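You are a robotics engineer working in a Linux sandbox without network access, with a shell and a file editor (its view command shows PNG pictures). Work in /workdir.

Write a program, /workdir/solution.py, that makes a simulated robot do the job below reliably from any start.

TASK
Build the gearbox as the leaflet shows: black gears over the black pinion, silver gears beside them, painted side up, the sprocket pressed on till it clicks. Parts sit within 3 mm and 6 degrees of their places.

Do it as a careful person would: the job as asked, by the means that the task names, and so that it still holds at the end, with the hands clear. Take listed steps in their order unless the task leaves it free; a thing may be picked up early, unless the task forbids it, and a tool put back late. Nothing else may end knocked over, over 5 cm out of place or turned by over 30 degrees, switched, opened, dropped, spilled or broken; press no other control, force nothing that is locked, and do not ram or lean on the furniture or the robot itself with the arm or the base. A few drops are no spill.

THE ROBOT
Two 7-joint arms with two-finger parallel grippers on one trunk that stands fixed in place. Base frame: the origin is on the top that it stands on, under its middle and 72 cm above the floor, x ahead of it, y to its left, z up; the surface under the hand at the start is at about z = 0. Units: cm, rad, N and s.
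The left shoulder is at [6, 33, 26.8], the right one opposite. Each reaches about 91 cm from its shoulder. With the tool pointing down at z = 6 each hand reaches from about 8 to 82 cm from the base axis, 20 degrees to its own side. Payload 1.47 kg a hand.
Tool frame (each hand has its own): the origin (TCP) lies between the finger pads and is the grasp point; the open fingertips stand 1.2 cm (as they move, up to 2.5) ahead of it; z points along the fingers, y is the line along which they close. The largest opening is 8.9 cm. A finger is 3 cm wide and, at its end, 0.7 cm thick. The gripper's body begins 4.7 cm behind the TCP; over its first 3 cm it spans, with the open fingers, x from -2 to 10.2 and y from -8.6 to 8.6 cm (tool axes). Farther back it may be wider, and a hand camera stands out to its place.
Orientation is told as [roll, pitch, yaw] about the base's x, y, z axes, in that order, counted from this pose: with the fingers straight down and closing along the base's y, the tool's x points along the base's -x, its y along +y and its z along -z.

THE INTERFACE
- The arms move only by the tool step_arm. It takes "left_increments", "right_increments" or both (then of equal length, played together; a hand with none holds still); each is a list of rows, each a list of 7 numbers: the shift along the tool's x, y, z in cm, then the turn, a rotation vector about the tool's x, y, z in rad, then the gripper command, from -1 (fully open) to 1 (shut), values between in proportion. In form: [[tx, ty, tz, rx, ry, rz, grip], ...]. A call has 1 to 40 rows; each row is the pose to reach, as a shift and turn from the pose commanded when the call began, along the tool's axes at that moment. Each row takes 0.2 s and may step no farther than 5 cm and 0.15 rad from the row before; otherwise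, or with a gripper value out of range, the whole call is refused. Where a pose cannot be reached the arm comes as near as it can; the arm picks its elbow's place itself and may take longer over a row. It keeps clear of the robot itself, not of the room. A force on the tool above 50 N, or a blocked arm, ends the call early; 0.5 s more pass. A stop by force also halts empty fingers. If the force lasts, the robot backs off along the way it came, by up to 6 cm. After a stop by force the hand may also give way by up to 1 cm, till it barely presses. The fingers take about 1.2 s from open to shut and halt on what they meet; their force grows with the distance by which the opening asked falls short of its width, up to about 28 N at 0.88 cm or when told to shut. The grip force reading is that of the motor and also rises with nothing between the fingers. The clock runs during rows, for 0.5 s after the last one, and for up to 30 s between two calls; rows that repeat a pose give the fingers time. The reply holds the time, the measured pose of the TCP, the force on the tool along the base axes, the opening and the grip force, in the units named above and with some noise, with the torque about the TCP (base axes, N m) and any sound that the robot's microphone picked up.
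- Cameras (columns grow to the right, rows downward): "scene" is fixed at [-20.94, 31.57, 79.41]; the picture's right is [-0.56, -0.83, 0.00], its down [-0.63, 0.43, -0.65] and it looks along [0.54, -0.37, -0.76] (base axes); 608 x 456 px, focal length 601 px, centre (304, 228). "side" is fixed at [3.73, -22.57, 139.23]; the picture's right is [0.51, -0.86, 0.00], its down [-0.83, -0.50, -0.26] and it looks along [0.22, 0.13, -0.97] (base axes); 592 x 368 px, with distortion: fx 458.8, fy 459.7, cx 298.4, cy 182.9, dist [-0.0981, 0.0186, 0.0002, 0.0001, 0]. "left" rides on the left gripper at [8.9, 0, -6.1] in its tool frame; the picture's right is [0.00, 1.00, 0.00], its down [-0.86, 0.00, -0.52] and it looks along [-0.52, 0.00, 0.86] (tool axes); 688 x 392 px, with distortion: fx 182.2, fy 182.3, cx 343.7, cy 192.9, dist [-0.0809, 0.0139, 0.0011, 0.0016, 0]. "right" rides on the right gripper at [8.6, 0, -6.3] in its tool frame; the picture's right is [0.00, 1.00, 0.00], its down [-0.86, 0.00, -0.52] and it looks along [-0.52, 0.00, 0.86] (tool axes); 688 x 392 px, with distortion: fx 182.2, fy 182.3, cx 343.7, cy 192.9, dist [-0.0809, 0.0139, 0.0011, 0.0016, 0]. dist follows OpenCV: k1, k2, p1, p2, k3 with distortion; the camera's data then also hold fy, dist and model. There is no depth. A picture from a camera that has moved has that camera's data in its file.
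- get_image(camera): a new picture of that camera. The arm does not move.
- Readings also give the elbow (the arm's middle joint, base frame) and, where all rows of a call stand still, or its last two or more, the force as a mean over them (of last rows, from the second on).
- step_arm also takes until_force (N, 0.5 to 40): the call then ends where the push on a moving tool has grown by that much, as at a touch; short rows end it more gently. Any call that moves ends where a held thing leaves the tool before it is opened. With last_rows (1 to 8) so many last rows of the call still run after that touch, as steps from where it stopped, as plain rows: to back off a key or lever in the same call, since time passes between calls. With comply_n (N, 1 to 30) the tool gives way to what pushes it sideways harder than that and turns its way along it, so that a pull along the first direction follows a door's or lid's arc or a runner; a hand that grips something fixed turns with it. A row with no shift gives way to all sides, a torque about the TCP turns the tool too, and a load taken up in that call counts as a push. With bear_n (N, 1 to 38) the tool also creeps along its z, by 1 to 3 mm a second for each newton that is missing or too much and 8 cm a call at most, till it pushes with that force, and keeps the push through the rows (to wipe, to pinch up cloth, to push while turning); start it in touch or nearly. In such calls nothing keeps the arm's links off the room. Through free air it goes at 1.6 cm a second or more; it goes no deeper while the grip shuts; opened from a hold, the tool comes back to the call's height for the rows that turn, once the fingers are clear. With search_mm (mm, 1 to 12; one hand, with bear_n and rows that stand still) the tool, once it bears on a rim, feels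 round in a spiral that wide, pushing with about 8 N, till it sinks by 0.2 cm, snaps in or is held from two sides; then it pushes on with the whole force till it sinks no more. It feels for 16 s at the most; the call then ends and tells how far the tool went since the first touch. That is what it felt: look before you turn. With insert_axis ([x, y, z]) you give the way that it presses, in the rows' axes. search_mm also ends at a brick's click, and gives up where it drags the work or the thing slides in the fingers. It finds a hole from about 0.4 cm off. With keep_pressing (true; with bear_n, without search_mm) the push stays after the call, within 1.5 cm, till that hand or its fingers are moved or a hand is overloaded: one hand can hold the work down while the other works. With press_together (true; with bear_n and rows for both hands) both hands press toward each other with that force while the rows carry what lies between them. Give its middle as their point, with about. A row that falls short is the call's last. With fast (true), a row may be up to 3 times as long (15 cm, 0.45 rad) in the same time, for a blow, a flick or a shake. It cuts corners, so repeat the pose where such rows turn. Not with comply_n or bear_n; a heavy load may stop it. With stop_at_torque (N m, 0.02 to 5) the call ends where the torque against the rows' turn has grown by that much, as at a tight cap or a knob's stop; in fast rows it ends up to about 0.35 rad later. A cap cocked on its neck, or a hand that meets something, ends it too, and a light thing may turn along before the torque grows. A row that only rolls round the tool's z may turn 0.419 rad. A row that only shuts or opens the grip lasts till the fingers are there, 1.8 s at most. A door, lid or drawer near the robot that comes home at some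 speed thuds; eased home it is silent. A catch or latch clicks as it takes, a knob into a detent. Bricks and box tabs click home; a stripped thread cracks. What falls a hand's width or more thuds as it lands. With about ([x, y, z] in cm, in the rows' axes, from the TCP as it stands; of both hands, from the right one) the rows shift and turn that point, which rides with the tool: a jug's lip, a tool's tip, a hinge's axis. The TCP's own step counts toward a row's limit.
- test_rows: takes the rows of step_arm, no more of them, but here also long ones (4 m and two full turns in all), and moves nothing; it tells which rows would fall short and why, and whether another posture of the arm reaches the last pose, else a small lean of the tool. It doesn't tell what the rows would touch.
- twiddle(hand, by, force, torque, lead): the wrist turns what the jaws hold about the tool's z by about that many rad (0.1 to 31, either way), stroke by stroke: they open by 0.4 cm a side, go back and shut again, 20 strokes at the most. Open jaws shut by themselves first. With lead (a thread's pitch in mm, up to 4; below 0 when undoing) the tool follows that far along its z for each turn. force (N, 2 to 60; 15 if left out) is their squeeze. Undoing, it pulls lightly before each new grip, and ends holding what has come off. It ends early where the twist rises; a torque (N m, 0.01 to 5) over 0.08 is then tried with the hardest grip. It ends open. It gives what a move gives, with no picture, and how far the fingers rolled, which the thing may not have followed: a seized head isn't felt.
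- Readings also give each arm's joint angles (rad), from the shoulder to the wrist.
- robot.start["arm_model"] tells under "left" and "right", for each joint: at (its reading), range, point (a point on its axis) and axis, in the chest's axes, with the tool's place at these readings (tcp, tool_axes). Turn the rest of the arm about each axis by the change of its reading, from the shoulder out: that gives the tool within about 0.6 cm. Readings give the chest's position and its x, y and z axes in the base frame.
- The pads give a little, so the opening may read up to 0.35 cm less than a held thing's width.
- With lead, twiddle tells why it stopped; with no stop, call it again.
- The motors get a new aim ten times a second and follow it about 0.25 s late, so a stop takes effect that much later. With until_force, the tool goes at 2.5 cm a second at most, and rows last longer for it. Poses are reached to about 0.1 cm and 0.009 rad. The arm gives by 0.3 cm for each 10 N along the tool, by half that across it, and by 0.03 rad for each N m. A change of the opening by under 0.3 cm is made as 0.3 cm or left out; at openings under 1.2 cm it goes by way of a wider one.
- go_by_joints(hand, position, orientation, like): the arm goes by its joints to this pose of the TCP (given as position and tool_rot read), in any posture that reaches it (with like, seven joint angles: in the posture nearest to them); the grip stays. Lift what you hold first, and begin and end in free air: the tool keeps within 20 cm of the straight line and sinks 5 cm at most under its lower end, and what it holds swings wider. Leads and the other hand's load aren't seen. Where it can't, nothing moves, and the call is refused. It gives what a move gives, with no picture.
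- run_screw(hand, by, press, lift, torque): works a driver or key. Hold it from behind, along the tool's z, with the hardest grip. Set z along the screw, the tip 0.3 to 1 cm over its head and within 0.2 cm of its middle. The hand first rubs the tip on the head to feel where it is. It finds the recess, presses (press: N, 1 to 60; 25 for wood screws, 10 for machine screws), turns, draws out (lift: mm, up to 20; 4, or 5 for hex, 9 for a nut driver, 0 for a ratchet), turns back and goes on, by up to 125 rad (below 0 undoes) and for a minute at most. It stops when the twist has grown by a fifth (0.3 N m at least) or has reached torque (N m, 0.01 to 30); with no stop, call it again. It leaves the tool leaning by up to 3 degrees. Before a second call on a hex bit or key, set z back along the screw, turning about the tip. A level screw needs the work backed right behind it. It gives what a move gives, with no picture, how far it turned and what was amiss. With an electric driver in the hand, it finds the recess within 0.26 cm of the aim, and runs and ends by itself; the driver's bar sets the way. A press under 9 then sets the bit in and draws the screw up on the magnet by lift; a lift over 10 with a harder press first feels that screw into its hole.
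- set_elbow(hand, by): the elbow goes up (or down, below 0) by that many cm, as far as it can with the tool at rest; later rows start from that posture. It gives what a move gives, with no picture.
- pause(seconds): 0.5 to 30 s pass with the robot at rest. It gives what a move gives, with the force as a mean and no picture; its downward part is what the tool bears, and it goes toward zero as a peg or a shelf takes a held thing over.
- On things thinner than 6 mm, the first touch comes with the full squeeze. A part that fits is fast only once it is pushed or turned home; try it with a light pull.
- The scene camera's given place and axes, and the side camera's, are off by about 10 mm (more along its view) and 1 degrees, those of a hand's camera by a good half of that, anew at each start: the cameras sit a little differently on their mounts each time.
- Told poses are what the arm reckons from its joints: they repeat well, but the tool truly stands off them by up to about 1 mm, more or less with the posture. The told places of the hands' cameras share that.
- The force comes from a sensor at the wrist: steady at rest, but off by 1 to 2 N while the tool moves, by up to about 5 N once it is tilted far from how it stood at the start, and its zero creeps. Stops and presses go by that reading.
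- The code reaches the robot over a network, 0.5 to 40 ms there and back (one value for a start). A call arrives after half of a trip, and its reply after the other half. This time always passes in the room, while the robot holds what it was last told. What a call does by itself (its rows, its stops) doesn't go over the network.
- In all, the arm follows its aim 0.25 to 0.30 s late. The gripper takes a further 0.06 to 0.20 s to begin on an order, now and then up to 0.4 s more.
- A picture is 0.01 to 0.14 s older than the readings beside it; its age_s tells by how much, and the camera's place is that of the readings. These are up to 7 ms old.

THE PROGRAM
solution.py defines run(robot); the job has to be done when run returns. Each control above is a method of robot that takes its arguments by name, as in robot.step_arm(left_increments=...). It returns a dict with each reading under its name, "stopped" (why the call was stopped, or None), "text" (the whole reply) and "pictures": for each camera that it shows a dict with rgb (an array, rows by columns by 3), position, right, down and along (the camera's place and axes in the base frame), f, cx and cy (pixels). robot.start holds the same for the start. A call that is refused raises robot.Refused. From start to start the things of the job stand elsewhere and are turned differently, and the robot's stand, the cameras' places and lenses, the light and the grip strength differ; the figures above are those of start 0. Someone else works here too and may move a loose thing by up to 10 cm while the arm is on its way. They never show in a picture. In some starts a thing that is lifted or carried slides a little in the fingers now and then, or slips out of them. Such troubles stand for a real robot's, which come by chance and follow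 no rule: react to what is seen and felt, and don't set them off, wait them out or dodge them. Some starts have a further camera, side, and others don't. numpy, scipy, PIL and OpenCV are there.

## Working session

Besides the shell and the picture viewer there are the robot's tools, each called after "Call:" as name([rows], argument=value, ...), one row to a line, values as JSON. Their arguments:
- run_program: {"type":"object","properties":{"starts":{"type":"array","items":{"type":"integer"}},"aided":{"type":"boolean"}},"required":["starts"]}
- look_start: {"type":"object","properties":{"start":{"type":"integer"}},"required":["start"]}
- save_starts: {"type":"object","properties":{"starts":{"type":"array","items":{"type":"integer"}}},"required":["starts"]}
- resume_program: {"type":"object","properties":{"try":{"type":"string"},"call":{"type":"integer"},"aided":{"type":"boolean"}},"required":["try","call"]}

Start 0 reads:
time_s: 0.0
left_position: [35.59, 16.32, 36.75]
left_tool_rot: [0.0, 0.0, -0.002]
left_contact_force: [0.0, 0.0, 0.0]
left_wrist_torque: [0.0, 0.0, 0.0]
left_opening: 8.88
left_finger_force: 0.0
left_joint angles: [1.066, -0.51, -0.401, 2.073, -0.192, 1.545, -2.426]
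left_elbow: [2.87, 42.81, 54.69]
right_position: [37.14, -12.42, 32.75]
right_tool_rot: [0.0, 0.004, -0.007]
right_contact_force: [0.0, 0.0, 0.0]
right_wrist_torque: [0.0, 0.0, 0.0]
right_opening: 8.88
right_finger_force: 0.1
right_joint angles: [1.089, -0.396, -0.412, 2.108, -0.155, 1.403, -2.403]
right_elbow: [4.7, -40.0, 55.69]
chest position: [0.01, 0.01, 26.79]
chest axes: [[1.0, -0.0002, 0.0], [0.0002, 1.0, 0.0], [0.0, 0.0, 1.0]]
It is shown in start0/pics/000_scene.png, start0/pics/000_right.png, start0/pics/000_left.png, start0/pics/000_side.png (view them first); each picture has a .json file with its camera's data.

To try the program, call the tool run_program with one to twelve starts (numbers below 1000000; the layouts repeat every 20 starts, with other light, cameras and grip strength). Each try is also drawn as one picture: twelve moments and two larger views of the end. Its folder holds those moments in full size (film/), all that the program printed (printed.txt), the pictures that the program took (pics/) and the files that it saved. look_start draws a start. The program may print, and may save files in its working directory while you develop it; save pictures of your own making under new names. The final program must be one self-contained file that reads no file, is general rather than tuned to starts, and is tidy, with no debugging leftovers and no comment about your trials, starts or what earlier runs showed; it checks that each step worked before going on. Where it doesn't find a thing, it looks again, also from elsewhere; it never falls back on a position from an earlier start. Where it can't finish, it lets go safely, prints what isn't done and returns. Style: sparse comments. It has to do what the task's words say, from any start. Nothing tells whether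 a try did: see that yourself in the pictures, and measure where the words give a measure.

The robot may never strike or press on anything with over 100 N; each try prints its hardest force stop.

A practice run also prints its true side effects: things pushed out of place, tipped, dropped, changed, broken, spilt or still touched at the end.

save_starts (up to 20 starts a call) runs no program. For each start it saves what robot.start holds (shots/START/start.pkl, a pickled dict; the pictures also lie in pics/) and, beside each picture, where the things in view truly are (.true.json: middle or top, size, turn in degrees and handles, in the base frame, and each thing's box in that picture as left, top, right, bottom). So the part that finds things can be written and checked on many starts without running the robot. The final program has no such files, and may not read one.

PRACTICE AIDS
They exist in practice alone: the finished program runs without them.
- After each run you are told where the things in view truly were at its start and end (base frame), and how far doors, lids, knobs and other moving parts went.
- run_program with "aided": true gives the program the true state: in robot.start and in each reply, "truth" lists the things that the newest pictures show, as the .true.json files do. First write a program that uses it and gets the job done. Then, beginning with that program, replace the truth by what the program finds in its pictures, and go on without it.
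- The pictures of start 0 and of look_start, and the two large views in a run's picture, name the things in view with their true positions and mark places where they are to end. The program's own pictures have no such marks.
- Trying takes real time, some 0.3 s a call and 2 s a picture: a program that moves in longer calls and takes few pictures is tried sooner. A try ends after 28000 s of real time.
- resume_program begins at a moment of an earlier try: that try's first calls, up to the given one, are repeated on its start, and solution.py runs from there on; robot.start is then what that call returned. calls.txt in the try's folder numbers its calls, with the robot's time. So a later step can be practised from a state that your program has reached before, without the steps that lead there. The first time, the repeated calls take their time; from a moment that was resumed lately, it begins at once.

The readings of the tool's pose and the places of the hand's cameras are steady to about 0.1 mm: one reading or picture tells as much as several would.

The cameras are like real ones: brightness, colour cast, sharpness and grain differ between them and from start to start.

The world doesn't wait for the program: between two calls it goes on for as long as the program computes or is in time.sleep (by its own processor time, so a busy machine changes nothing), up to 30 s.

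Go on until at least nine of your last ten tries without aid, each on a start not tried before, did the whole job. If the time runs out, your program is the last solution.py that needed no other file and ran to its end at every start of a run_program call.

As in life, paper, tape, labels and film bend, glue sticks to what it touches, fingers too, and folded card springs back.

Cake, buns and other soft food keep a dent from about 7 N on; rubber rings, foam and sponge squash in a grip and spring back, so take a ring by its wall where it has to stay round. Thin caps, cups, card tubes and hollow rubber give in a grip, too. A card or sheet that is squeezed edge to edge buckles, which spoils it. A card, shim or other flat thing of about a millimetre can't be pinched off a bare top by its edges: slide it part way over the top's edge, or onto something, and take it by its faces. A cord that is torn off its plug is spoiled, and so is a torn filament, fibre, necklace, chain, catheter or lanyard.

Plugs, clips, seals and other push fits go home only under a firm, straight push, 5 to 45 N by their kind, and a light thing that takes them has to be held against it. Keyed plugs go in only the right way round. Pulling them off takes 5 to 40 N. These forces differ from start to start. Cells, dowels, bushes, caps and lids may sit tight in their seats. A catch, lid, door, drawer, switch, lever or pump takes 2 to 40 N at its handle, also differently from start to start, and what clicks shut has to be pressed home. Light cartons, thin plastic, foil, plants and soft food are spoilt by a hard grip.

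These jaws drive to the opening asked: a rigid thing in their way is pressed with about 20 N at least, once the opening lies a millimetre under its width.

```bash
cd /workdir; ls -laR . | head -50; cat start0/pics/*.json; nproc; python3 -c "import cv2, scipy, numpy; print(cv2.__version__, scipy.__version__, numpy.__version__)"
```

```text
.:
total 16
drwxr-xr-x  4 agent agent 4096 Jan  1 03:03 .
drwxr-xr-x 22 root  root  4096 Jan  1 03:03 ..
drwxr-xr-x  2 agent agent 4096 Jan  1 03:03 pics
drwxr-xr-x  3 agent agent 4096 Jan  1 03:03 start0

./pics:
total 8
drwxr-xr-x 2 agent agent 4096 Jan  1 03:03 .
drwxr-xr-x 4 agent agent 4096 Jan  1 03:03 ..

./start0:
total 12
drwxr-xr-x 3 agent agent 4096 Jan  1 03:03 .
drwxr-xr-x 4 agent agent 4096 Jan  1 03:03 ..
drwxr-xr-x 2 agent agent 4096 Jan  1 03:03 pics

./start0/pics:
total 1816
drwxr-xr-x 2 agent agent   4096 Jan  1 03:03 .
drwxr-xr-x 3 agent agent   4096 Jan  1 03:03 ..
-rw-r--r-- 1 agent agent    265 Jan  1  1970 000_left.json
-rw-r--r-- 1 agent agent 491533 Jan  1  1970 000_left.png
-rw-r--r-- 1 agent agent    272 Jan  1  1970 000_right.json
-rw-r--r-- 1 agent agent 434087 Jan  1  1970 000_right.png
-rw-r--r-- 1 agent agent    197 Jan  1  1970 000_scene.json
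-rw-r--r-- 1 agent agent 520252 Jan  1  1970 000_scene.png
-rw-r--r-- 1 agent agent    274 Jan  1  1970 000_side.json
-rw-r--r-- 1 agent agent 379807 Jan  1  1970 000_side.png
{"position": [26.64, 16.31, 42.9], "right": [0.0008, 1.0, -0.0], "down": [0.857, -0.0006, 0.5153], "along": [0.5153, -0.0004, -0.857], "f": 182.2, "cx": 343.7, "cy": 192.9, "fy": 182.3, "dist": [-0.0809, 0.0139, 0.0011, 0.0016, 0], "model": "radial", "age_s": 0.05}{"position": [28.49, -12.28, 39.08], "right": [0.0065, 1.0, 0.0001], "down": [0.8585, -0.0057, 0.5129], "along": [0.5129, -0.0033, -0.8585], "f": 182.2, "cx": 343.7, "cy": 192.9, "fy": 182.3, "dist": [-0.0809, 0.0139, 0.0011, 0.0016, 0], "model": "radial", "age_s": 0.032}{"position": [-20.94, 31.57, 79.41], "right": [-0.5612, -0.8277, 0.0], "down": [-0.6279, 0.4257, -0.6516], "along": [0.5393, -0.3657, -0.7586], "f": 600.9, "cx": 304.0, "cy": 228.0, "age_s": 0.034}{"position": [3.73, -22.57, 139.23], "right": [0.5132, -0.8583, 0.0], "down": [-0.8288, -0.4956, -0.2597], "along": [0.2229, 0.1333, -0.9657], "f": 458.8, "cx": 298.4, "cy": 182.9, "fy": 459.7, "dist": [-0.0981, 0.0186, 0.0002, 0.0001, 0], "model": "radial", "age_s": 0.025}2
4.12.0 1.16.1 2.3.5
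```

View /workdir/start0/pics/000_scene.png

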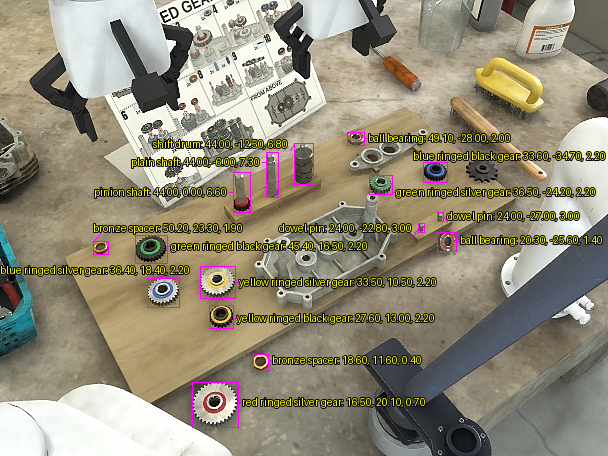

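View /workdir/start0/pics/000_right.png

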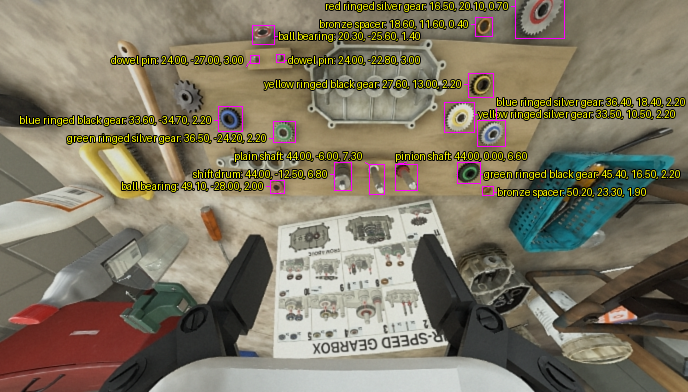

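View /workdir/start0/pics/000_left.png

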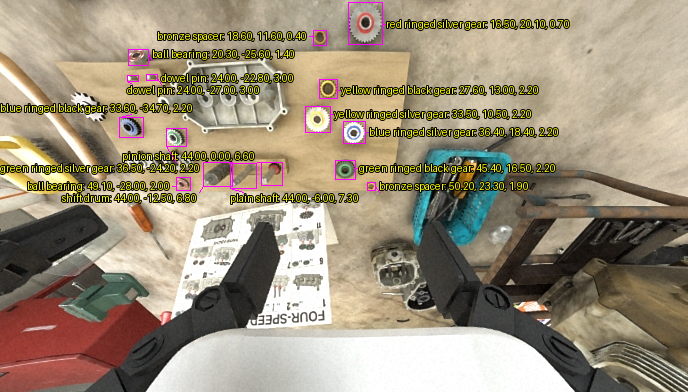

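View /workdir/start0/pics/000_side.png

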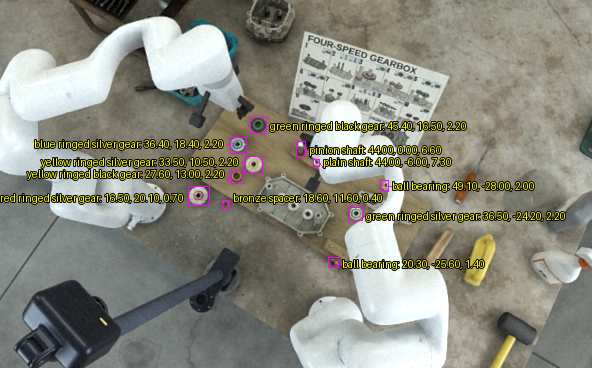

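Call:
save_starts(starts=[0,1,2,3,4,5,6,7,8,9,10,11,12,13,14,15,16,17,18,19])

```text
shots/0: start.pkl, pics/000_scene.true.json, pics/000_right.true.json, pics/000_left.true.json, pics/000_side.true.json
shots/1: start.pkl, pics/000_scene.true.json, pics/000_right.true.json, pics/000_left.true.json, pics/000_side.true.json
shots/2: start.pkl, pics/000_scene.true.json, pics/000_right.true.json, pics/000_left.true.json, pics/000_side.true.json
shots/3: start.pkl, pics/000_scene.true.json, pics/000_right.true.json, pics/000_left.true.json, pics/000_side.true.json
shots/4: start.pkl, pics/000_scene.true.json, pics/000_right.true.json, pics/000_left.true.json, pics/000_side.true.json
shots/5: start.pkl, pics/000_scene.true.json, pics/000_right.true.json, pics/000_left.true.json, pics/000_side.true.json
shots/6: start.pkl, pics/000_scene.true.json, pics/000_right.true.json, pics/000_left.true.json, pics/000_side.true.json
shots/7: start.pkl, pics/000_scene.true.json, pics/000_right.true.json, pics/000_left.true.json, pics/000_side.true.json
shots/8: start.pkl, pics/000_scene.true.json, pics/000_right.true.json, pics/000_left.true.json, pics/000_side.true.json
shots/9: start.pkl, pics/000_scene.true.json, pics/000_right.true.json, pics/000_left.true.json, pics/000_side.true.json
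shots/10: start.pkl, pics/000_scene.true.json, pics/000_right.true.json, pics/000_left.true.json, pics/000_side.true.json
shots/11: start.pkl, pics/000_scene.true.json, pics/000_right.true.json, pics/000_left.true.json, pics/000_side.true.json
shots/12: start.pkl, pics/000_scene.true.json, pics/000_right.true.json, pics/000_left.true.json, pics/000_side.true.json
shots/13: start.pkl, pics/000_scene.true.json, pics/000_right.true.json, pics/000_left.true.json, pics/000_side.true.json
shots/14: start.pkl, pics/000_scene.true.json, pics/000_right.true.json, pics/000_left.true.json, pics/000_side.true.json
shots/15: start.pkl, pics/000_scene.true.json, pics/000_right.true.json, pics/000_left.true.json, pics/000_side.true.json
shots/16: start.pkl, pics/000_scene.true.json, pics/000_right.true.json, pics/000_left.true.json, pics/000_side.true.json
shots/17: start.pkl, pics/000_scene.true.json, pics/000_right.true.json, pics/000_left.true.json, pics/000_side.true.json
shots/18: start.pkl, pics/000_scene.true.json, pics/000_right.true.json, pics/000_left.true.json, pics/000_side.true.json
shots/19: start.pkl, pics/000_scene.true.json, pics/000_right.true.json, pics/000_left.true.json, pics/000_side.true.json
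```

```bash
cd /workdir; ls shots/0 shots/0/pics; cat shots/0/pics/000_scene.true.json; echo; cat shots/0/pics/000_right.true.json; python3 -c "
import pickle
d=pickle.load(open('shots/0/start.pkl','rb'))
for k,v in d.items():
    if k!='pictures': print(k, v)
for k,v in d['pictures'].items(): print(k, {a:(b if a!='rgb' else b.shape) for a,b in v.items()})
"
```

```text
shots/0:
pics
start.pkl

shots/0/pics:
000_left.json
000_left.png
000_left.true.json
000_right.json
000_right.png
000_right.true.json
000_scene.json
000_scene.png
000_scene.true.json
000_side.json
000_side.png
000_side.true.json
{"time_s": 0.0, "things": [{"name": "pinion shaft", "centre": [44.0, 0.0, 6.6], "size": [2.4, 2.4, 9.4], "yaw": -90.0, "tilt": 0, "foot_top_z": [1.9, 11.3], "box": [233, 172, 250, 212]}, {"name": "plain shaft", "centre": [44.0, -6.0, 7.3], "size": [2.1, 2.1, 10.8], "yaw": -90.0, "tilt": 0, "foot_top_z": [1.9, 12.7], "box": [266, 152, 278, 197]}, {"name": "red ringed silver gear", "centre": [16.5, 20.1, 0.7], "size": [5.6, 5.6, 1.4], "yaw": -167.0, "tilt": 0, "foot_top_z": [0.0, 1.4], "box": [192, 382, 238, 427]}, {"name": "yellow ringed silver gear", "centre": [33.5, 10.5, 2.2], "size": [4.9, 4.9, 1.4], "yaw": -90.0, "tilt": 0, "foot_top_z": [1.5, 2.9], "box": [200, 266, 235, 298]}, {"name": "yellow ringed black gear", "centre": [27.6, 13.0, 2.2], "size": [3.1, 3.1, 1.4], "yaw": 110.0, "tilt": 0, "foot_top_z": [1.5, 2.9], "box": [209, 305, 233, 328]}, {"name": "blue ringed silver gear", "centre": [36.4, 18.4, 2.2], "size": [4.3, 4.3, 1.4], "yaw": 47.0, "tilt": 0, "foot_top_z": [1.5, 2.9], "box": [147, 278, 179, 307]}, {"name": "blue ringed black gear", "centre": [33.6, -34.7, 2.2], "size": [3.7, 3.7, 1.4], "yaw": -85.0, "tilt": 0, "foot_top_z": [1.5, 2.9], "box": [423, 162, 447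, 182]}, {"name": "green ringed silver gear", "centre": [36.5, -24.2, 2.2], "size": [3.5, 3.5, 1.4], "yaw": 25.0, "tilt": 0, "foot_top_z": [1.5, 2.9], "box": [369, 175, 392, 194]}, {"name": "green ringed black gear", "centre": [45.4, 16.5, 2.2], "size": [4.5, 4.5, 1.4], "yaw": -76.0, "tilt": 0, "foot_top_z": [1.5, 2.9], "box": [135, 235, 167, 263]}, {"name": "bronze spacer", "centre": [50.2, 23.3, 1.9], "size": [2.2, 2.2, 0.7], "yaw": -117.0, "tilt": 0, "foot_top_z": [1.5, 2.2], "box": [93, 241, 108, 254]}, {"name": "dowel pin", "centre": [24.0, -22.8, 3.0], "size": [0.8, 0.8, 2.2], "yaw": -90.0, "tilt": 0, "foot_top_z": [1.9, 4.1], "box": [418, 223, 424, 232]}, {"name": "ball bearing", "centre": [49.1, -28.0, 2.0], "size": [3.2, 3.2, 0.9], "yaw": 12.0, "tilt": 0, "foot_top_z": [1.5, 2.4], "box": [347, 132, 364, 145]}, {"name": "bronze spacer", "centre": [18.6, 11.6, 0.4], "size": [2.2, 2.2, 0.7], "yaw": 45.0, "tilt": 0, "foot_top_z": [0.0, 0.7], "box": [253, 354, 268, 371]}, {"name": "dowel pin", "centre": [24.0, -27.0, 3.0], "size": [0.8, 0.8, 2.2], "yaw": -90.0, "tilt": 0, "foot_top_z": [1.9, 4.1], "box": [437, 212, 443, 221]}, {"name": "ball bearing", "centre": [20.3, -25.6, 1.4], "size": [3.2, 3.2, 0.9], "yaw": 82.0, "tilt": 48, "foot_top_z": [-0.3, 3.1], "box": [437, 232, 456, 251]}, {"name": "shift drum", "centre": [44.0, -12.5, 6.8], "size": [3.2, 3.2, 9.8], "yaw": -90.0, "tilt": 0, "foot_top_z": [1.9, 11.7], "box": [294, 143, 313, 184]}]}
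{"time_s": 0.0, "things": [{"name": "pinion shaft", "centre": [44.0, 0.0, 6.6], "size": [2.4, 2.4, 9.4], "yaw": -90.0, "tilt": 0, "foot_top_z": [1.9, 11.3], "box": [395, 164, 417, 190]}, {"name": "plain shaft", "centre": [44.0, -6.0, 7.3], "size": [2.1, 2.1, 10.8], "yaw": -90.0, "tilt": 0, "foot_top_z": [1.9, 12.7], "box": [369, 164, 384, 194]}, {"name": "red ringed silver gear", "centre": [16.5, 20.1, 0.7], "size": [5.6, 5.6, 1.4], "yaw": -167.0, "tilt": 0, "foot_top_z": [0.0, 1.4], "box": [515, -7, 564, 38]}, {"name": "yellow ringed silver gear", "centre": [33.5, 10.5, 2.2], "size": [4.9, 4.9, 1.4], "yaw": -90.0, "tilt": 0, "foot_top_z": [1.5, 2.9], "box": [444, 102, 474, 132]}, {"name": "yellow ringed black gear", "centre": [27.6, 13.0, 2.2], "size": [3.1, 3.1, 1.4], "yaw": 110.0, "tilt": 0, "foot_top_z": [1.5, 2.9], "box": [468, 73, 493, 97]}, {"name": "blue ringed silver gear", "centre": [36.4, 18.4, 2.2], "size": [4.3, 4.3, 1.4], "yaw": 47.0, "tilt": 0, "foot_top_z": [1.5, 2.9], "box": [477, 120, 505, 146]}, {"name": "blue ringed black gear", "centre": [33.6, -34.7, 2.2], "size": [3.7, 3.7, 1.4], "yaw": -85.0, "tilt": 0, "foot_top_z": [1.5, 2.9], "box": [218, 106, 242, 131]}, {"name": "green ringed silver gear", "centre": [36.5, -24.2, 2.2], "size": [3.5, 3.5, 1.4], "yaw": 25.0, "tilt": 0, "foot_top_z": [1.5, 2.9], "box": [273, 121, 295, 142]}, {"name": "green ringed black gear", "centre": [45.4, 16.5, 2.2], "size": [4.5, 4.5, 1.4], "yaw": -76.0, "tilt": 0, "foot_top_z": [1.5, 2.9], "box": [457, 162, 480, 183]}, {"name": "bronze spacer", "centre": [50.2, 23.3, 1.9], "size": [2.2, 2.2, 0.7], "yaw": -117.0, "tilt": 0, "foot_top_z": [1.5, 2.2], "box": [482, 186, 493, 195]}, {"name": "dowel pin", "centre": [24.0, -22.8, 3.0], "size": [0.8, 0.8, 2.2], "yaw": -90.0, "tilt":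 0, "foot_top_z": [1.9, 4.1], "box": [276, 54, 284, 62]}, {"name": "ball bearing", "centre": [49.1, -28.0, 2.0], "size": [3.2, 3.2, 0.9], "yaw": 12.0, "tilt": 0, "foot_top_z": [1.5, 2.4], "box": [270, 180, 284, 193]}, {"name": "bronze spacer", "centre": [18.6, 11.6, 0.4], "size": [2.2, 2.2, 0.7], "yaw": 45.0, "tilt": 0, "foot_top_z": [0.0, 0.7], "box": [475, 17, 492, 36]}, {"name": "dowel pin", "centre": [24.0, -27.0, 3.0], "size": [0.8, 0.8, 2.2], "yaw": -90.0, "tilt": 0, "foot_top_z": [1.9, 4.1], "box": [250, 55, 259, 63]}, {"name": "ball bearing", "centre": [20.3, -25.6, 1.4], "size": [3.2, 3.2, 0.9], "yaw": 82.0, "tilt": 48, "foot_top_z": [-0.3, 3.1], "box": [252, 25, 274, 44]}, {"name": "shift drum", "centre": [44.0, -12.5, 6.8], "size": [3.2, 3.2, 9.8], "yaw": -90.0, "tilt": 0, "foot_top_z": [1.9, 11.7], "box": [334, 162, 351, 190]}]}stopped None
text time_s: 0.0
left_position: [35.59, 16.32, 36.75]
left_tool_rot: [0.0, 0.0, -0.002]
left_contact_force: [0.0, 0.0, 0.0]
left_wrist_torque: [0.0, 0.0, 0.0]
left_opening: 8.88
left_finger_force: 0.0
left_joint angles: [1.066, -0.51, -0.401, 2.073, -0.192, 1.545, -2.426]
left_elbow: [2.87, 42.81, 54.69]
right_position: [37.14, -12.42, 32.75]
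right_tool_rot: [0.0, 0.004, -0.007]
right_contact_force: [0.0, 0.0, 0.0]
right_wrist_torque: [0.0, 0.0, 0.0]
right_opening: 8.88
right_finger_force: 0.1
right_joint angles: [1.089, -0.396, -0.412, 2.108, -0.155, 1.403, -2.403]
right_elbow: [4.7, -40.0, 55.69]
chest position: [0.01, 0.01, 26.79]
chest axes: [[1.0, -0.0002, 0.0], [0.0002, 1.0, 0.0], [0.0, 0.0, 1.0]]
time_s 0.0
left_position [35.59, 16.32, 36.75]
left_tool_rot [0.0, 0.0, -0.002]
left_contact_force [0.0, 0.0, 0.0]
left_wrist_torque [0.0, 0.0, 0.0]
left_opening 8.88
left_finger_force 0.0
left_joint angles [1.066, -0.51, -0.401, 2.073, -0.192, 1.545, -2.426]
left_elbow [2.87, 42.81, 54.69]
right_position [37.14, -12.42, 32.75]
right_tool_rot [0.0, 0.004, -0.007]
right_contact_force [0.0, 0.0, 0.0]
right_wrist_torque [0.0, 0.0, 0.0]
right_opening 8.88
right_finger_force 0.1
right_joint angles [1.089, -0.396, -0.412, 2.108, -0.155, 1.403, -2.403]
right_elbow [4.7, -40.0, 55.69]
chest position [0.01, 0.01, 26.79]
chest axes [[1.0, -0.0002, 0.0], [0.0002, 1.0, 0.0], [0.0, 0.0, 1.0]]
arm_model {'left': {'at': [1.0664, -0.51033, -0.40125, 2.0731, -0.19234, 1.54462, -2.42566], 'range': [[-3.05433, 3.05433], [-2.02458, 2.05949], [-3.05433, 3.05433], [-0.05236, 3.15905], [-3.05433, 3.05433], [-1.65806, 3.10669], [-3.05433, 3.05433]], 'point': [[6.0, 33.0, 0.0], [6.0, 33.0, 0.0], [-0.91, 45.53, 25.57], [2.92, 42.83, 27.93], [29.85, 21.32, 34.64], [29.85, 21.32, 34.64], [35.58, 16.32, 24.95]], 'axis': [[0.0, 0.0, -1.0], [0.8755, 0.4832, 0.0], [0.236, -0.4276, -0.8726], [0.6412, 0.7433, -0.1908], [-0.7536, 0.6568, 0.026], [0.6571, 0.7538, 0.0002], [-0.0003, -0.0001, 1.0]], 'slides': [False, False, False, False, False, False, False], 'tcp': [35.59, 16.32, 9.97], 'tool_axes': [[-1.0, 0.001, -0.0003], [0.001, 1.0, 0.0001],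 [0.0003, 0.0001, -1.0]]}, 'right': {'at': [1.08856, -0.39532, -0.4112, 2.10801, -0.15481, 1.4029, -2.40245], 'range': [[-3.05433, 3.05433], [-2.02458, 2.05949], [-3.05433, 3.05433], [-0.05236, 3.15905], [-3.05433, 3.05433], [-1.65806, 3.10669], [-3.05433, 3.05433]], 'point': [[6.0, -33.0, 0.0], [6.0, -33.0, 0.0], [0.77, -43.0, 27.04], [4.68, -40.04, 28.9], [31.55, -17.49, 30.65], [31.55, -17.49, 30.65], [37.17, -12.41, 20.94]], 'axis': [[0.0, 0.0, 1.0], [-0.8859, 0.4638, 0.0], [-0.1787, -0.3412, 0.9228], [-0.6411, 0.7519, 0.1539], [0.7327, 0.6593, -0.169], [-0.6686, 0.7436, 0.002], [-0.0027, 0.0003, -1.0]], 'slides': [False, False, False, False, False, False, False], 'tcp': [37.13, -12.4, 5.96], 'tool_axes': [[-1.0, 0.0067, 0.0027], [0.0067, 1.0, 0.0003], [-0.0027, 0.0003, -1.0]]}}
scene {'position': array([-20.94,  31.57,  79.41]), 'right': array([-0.5612, -0.8277,  0.    ]), 'down': array([-0.6279,  0.4257, -0.6516]), 'along': array([ 0.5393, -0.3657, -0.7586]), 'f': 600.9, 'cx': 304.0, 'cy': 228.0, 'age_s': 0.034, 'rgb': (456, 608, 3)}
right {'position': array([ 28.49, -12.28,  39.08]), 'right': array([6.5e-03, 1.0e+00, 1.0e-04]), 'down': array([ 0.8585, -0.0057,  0.5129]), 'along': array([ 0.5129, -0.0033, -0.8585]), 'f': 182.2, 'cx': 343.7, 'cy': 192.9, 'fy': 182.3, 'dist': array([-0.0809,  0.0139,  0.0011,  0.0016,  0.    ]), 'model': 'radial', 'age_s': 0.032, 'rgb': (392, 688, 3)}
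left {'position': array([26.64, 16.31, 42.9 ]), 'right': array([ 8.e-04,  1.e+00, -0.e+00]), 'down': array([ 8.570e-01, -6.000e-04,  5.153e-01]), 'along': array([ 5.153e-01, -4.000e-04, -8.570e-01]), 'f': 182.2, 'cx': 343.7, 'cy': 192.9, 'fy': 182.3, 'dist': array([-0.0809,  0.0139,  0.0011,  0.0016,  0.    ]), 'model': 'radial', 'age_s': 0.05, 'rgb': (392, 688, 3)}
side {'position': array([  3.73, -22.57, 139.23]), 'right': array([ 0.5132, -0.8583,  0.    ]), 'down': array([-0.8288, -0.4956, -0.2597]), 'along': array([ 0.2229,  0.1333, -0.9657]), 'f': 458.8, 'cx': 298.4, 'cy': 182.9, 'fy': 459.7, 'dist': array([-0.0981,  0.0186,  0.0002,  0.0001,  0.    ]), 'model': 'radial', 'age_s': 0.025, 'rgb': (368, 592, 3)}
```

```bash
cd /workdir; mkdir -p tmp; python3 -c "
import pickle, cv2, numpy as np
ims=[]
for s in range(20):
    d=pickle.load(open(f'shots/{s}/start.pkl','rb'))
    print(s, list(d['pictures']), d['left_position'], d['right_position'], d['left_tool_rot'], d['right_tool_rot'], d['chest position'], [(p['rgb'].shape, p['f']) for p in d['pictures'].values()])
    ims.append(d['pictures']['scene']['rgb'][:,:,::-1])
for k in range(4):
    im=[cv2.resize(i,(608,456)) for i in ims[k*6:k*6+6]]
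    while len(im)<6: im.append(np.zeros_like(im[0]))
    cv2.imwrite(f'tmp/m{k}.png', np.vstack([np.hstack(im[:3]),np.hstack(im[3:])]))
cv2.imwrite('tmp/s0.png', cv2.resize(ims[0],None,fx=3,fy=3,interpolation=cv2.INTER_CUBIC))
"
```

```text
0 ['scene', 'right', 'left', 'side'] [35.59, 16.32, 36.75] [37.14, -12.42, 32.75] [0.0, 0.0, -0.002] [0.0, 0.004, -0.007] [0.01, 0.01, 26.79] [((456, 608, 3), 600.9), ((392, 688, 3), 182.2), ((392, 688, 3), 182.2), ((368, 592, 3), 458.8)]
1 ['scene', 'right', 'left', 'side'] [38.87, 25.06, 31.66] [38.25, -8.47, 36.69] [0.0, 0.0, 0.0] [0.0, 0.0, 0.0] [0.0, 0.02, 26.78] [((456, 608, 3), 567.0), ((392, 688, 3), 182.2), ((392, 688, 3), 182.2), ((368, 592, 3), 378.6)]
2 ['scene', 'right', 'left', 'side'] [34.48, 18.67, 36.22] [38.45, -7.3, 30.06] [0.0, 0.0, 0.0] [0.0, 0.0, 0.0] [0.01, 0.01, 26.82] [((456, 608, 3), 520.1), ((392, 688, 3), 182.2), ((392, 688, 3), 182.2), ((368, 592, 3), 458.8)]
3 ['scene', 'right', 'left', 'side'] [44.54, 36.55, 30.3] [45.7, -7.5, 26.39] [0.0, -0.002, 0.0] [0.0, 0.0, 0.0] [0.01, 0.0, 26.8] [((456, 608, 3), 491.8), ((392, 688, 3), 182.2), ((392, 688, 3), 182.2), ((368, 592, 3), 383.1)]
4 ['scene', 'right', 'left', 'side'] [46.75, 43.28, 26.33] [46.03, -4.42, 35.3] [-0.002, 0.002, -0.002] [0.0, 0.0, 0.0] [0.0, 0.0, 26.8] [((456, 608, 3), 515.6), ((392, 688, 3), 182.2), ((392, 688, 3), 182.2), ((368, 592, 3), 415.1)]
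5 ['scene', 'right', 'left', 'side'] [44.14, 13.85, 28.08] [42.35, -18.71, 30.21] [0.0, 0.0, -0.002] [0.0, 0.0, 0.0] [0.03, 0.01, 26.79] [((456, 608, 3), 475.2), ((392, 688, 3), 182.2), ((392, 688, 3), 182.2), ((368, 592, 3), 346.0)]
6 ['scene', 'right', 'left', 'side'] [38.77, 5.6, 31.87] [39.74, -23.62, 31.95] [0.0, 0.0, 0.0] [0.0, 0.002, 0.002] [-0.0, 0.0, 26.81] [((456, 608, 3), 626.4), ((392, 688, 3), 182.2), ((392, 688, 3), 182.2), ((368, 592, 3), 458.8)]
7 ['scene', 'right', 'left', 'side'] [44.47, 46.15, 26.51] [46.17, -2.78, 32.75] [0.0, 0.0, 0.0] [0.0, 0.0, 0.0] [0.0, -0.0, 26.8] [((456, 608, 3), 533.7), ((392, 688, 3), 182.2), ((392, 688, 3), 182.2), ((368, 592, 3), 432.4)]
8 ['scene', 'right', 'left', 'side'] [33.5, 31.92, 36.55] [46.25, -1.71, 36.16] [-0.002, 0.0, 0.0] [0.0, 0.0, 0.0] [0.0, 0.01, 26.8] [((456, 608, 3), 563.5), ((392, 688, 3), 182.2), ((392, 688, 3), 182.2), ((368, 592, 3), 374.6)]
9 ['scene', 'right', 'left', 'side'] [36.47, 14.2, 33.23] [35.07, -17.4, 33.25] [0.002, 0.0, -0.002] [0.0, 0.0, 0.0] [-0.01, 0.01, 26.81] [((456, 608, 3), 626.4), ((392, 688, 3), 182.2), ((392, 688, 3), 182.2), ((368, 592, 3), 458.8)]
10 ['scene', 'right', 'left', 'side'] [37.05, 12.63, 36.43] [40.48, -22.33, 32.58] [0.0, 0.0, 0.0] [0.0, 0.001, 0.0] [-0.01, 0.01, 26.79] [((456, 608, 3), 482.9), ((392, 688, 3), 182.2), ((392, 688, 3), 182.2), ((368, 592, 3), 452.0)]
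11 ['scene', 'right', 'left', 'side'] [43.11, 30.04, 27.59] [38.92, -3.85, 31.39] [0.0, 0.0, -0.002] [0.0, 0.002, 0.002] [0.0, -0.02, 26.82] [((456, 608, 3), 546.0), ((392, 688, 3), 182.2), ((392, 688, 3), 182.2), ((368, 592, 3), 420.0)]
12 ['scene', 'right', 'left', 'side'] [35.89, 15.65, 32.76] [42.17, -19.03, 30.02] [0.0, 0.0, 0.0] [0.0, 0.0, 0.0] [-0.0, 0.0, 26.8] [((456, 608, 3), 526.8), ((392, 688, 3), 182.2), ((392, 688, 3), 182.2), ((368, 592, 3), 404.7)]
13 ['scene', 'right', 'left', 'side'] [37.72, 26.77, 32.34] [37.91, -9.89, 34.74] [0.0, 0.0, 0.002] [0.004, -0.004, -0.002] [-0.0, -0.02, 26.8] [((456, 608, 3), 524.5), ((392, 688, 3), 182.2), ((392, 688, 3), 182.2), ((368, 592, 3), 458.8)]
14 ['scene', 'right', 'left', 'side'] [46.67, 31.8, 27.14] [45.43, -8.93, 26.39] [0.0, 0.0, -0.002] [0.0, -0.002, 0.0] [0.0, 0.0, 26.81] [((456, 608, 3), 576.6), ((392, 688, 3), 182.2), ((392, 688, 3), 182.2), ((368, 592, 3), 447.6)]
15 ['scene', 'right', 'left', 'side'] [38.14, 8.84, 34.47] [40.51, -30.44, 37.09] [0.0, 0.0, 0.0] [0.0, 0.0, 0.002] [-0.01, -0.0, 26.79] [((456, 608, 3), 453.4), ((392, 688, 3), 182.2), ((392, 688, 3), 182.2), ((368, 592, 3), 333.0)]
16 ['scene', 'right', 'left', 'side'] [42.46, 18.41, 27.05] [45.88, -18.69, 26.24] [0.0, 0.0, -0.002] [0.0, -0.002, -0.002] [0.02, -0.01, 26.78] [((456, 608, 3), 543.6), ((392, 688, 3), 182.2), ((392, 688, 3), 182.2), ((368, 592, 3), 458.8)]
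17 ['scene', 'right', 'left', 'side'] [42.02, 26.47, 26.12] [37.86, -10.21, 34.88] [-0.002, 0.0, 0.0] [0.0, -0.002, 0.0] [0.01, -0.01, 26.8] [((456, 608, 3), 568.1), ((392, 688, 3), 182.2), ((392, 688, 3), 182.2), ((368, 592, 3), 397.1)]
18 ['scene', 'right', 'left', 'side'] [37.85, 26.61, 30.83] [45.36, -9.12, 26.36] [-0.002, -0.002, -0.002] [0.0, -0.002, 0.0] [0.0, 0.01, 26.81] [((456, 608, 3), 487.4), ((392, 688, 3), 182.2), ((392, 688, 3), 182.2), ((368, 592, 3), 413.1)]
19 ['scene', 'right', 'left', 'side'] [42.39, 18.49, 28.63] [40.25, -22.85, 30.07] [-0.002, 0.0, -0.003] [-0.002, 0.0, -0.002] [0.01, -0.0, 26.8] [((456, 608, 3), 522.0), ((392, 688, 3), 182.2), ((392, 688, 3), 182.2), ((368, 592, 3), 349.9)]
```

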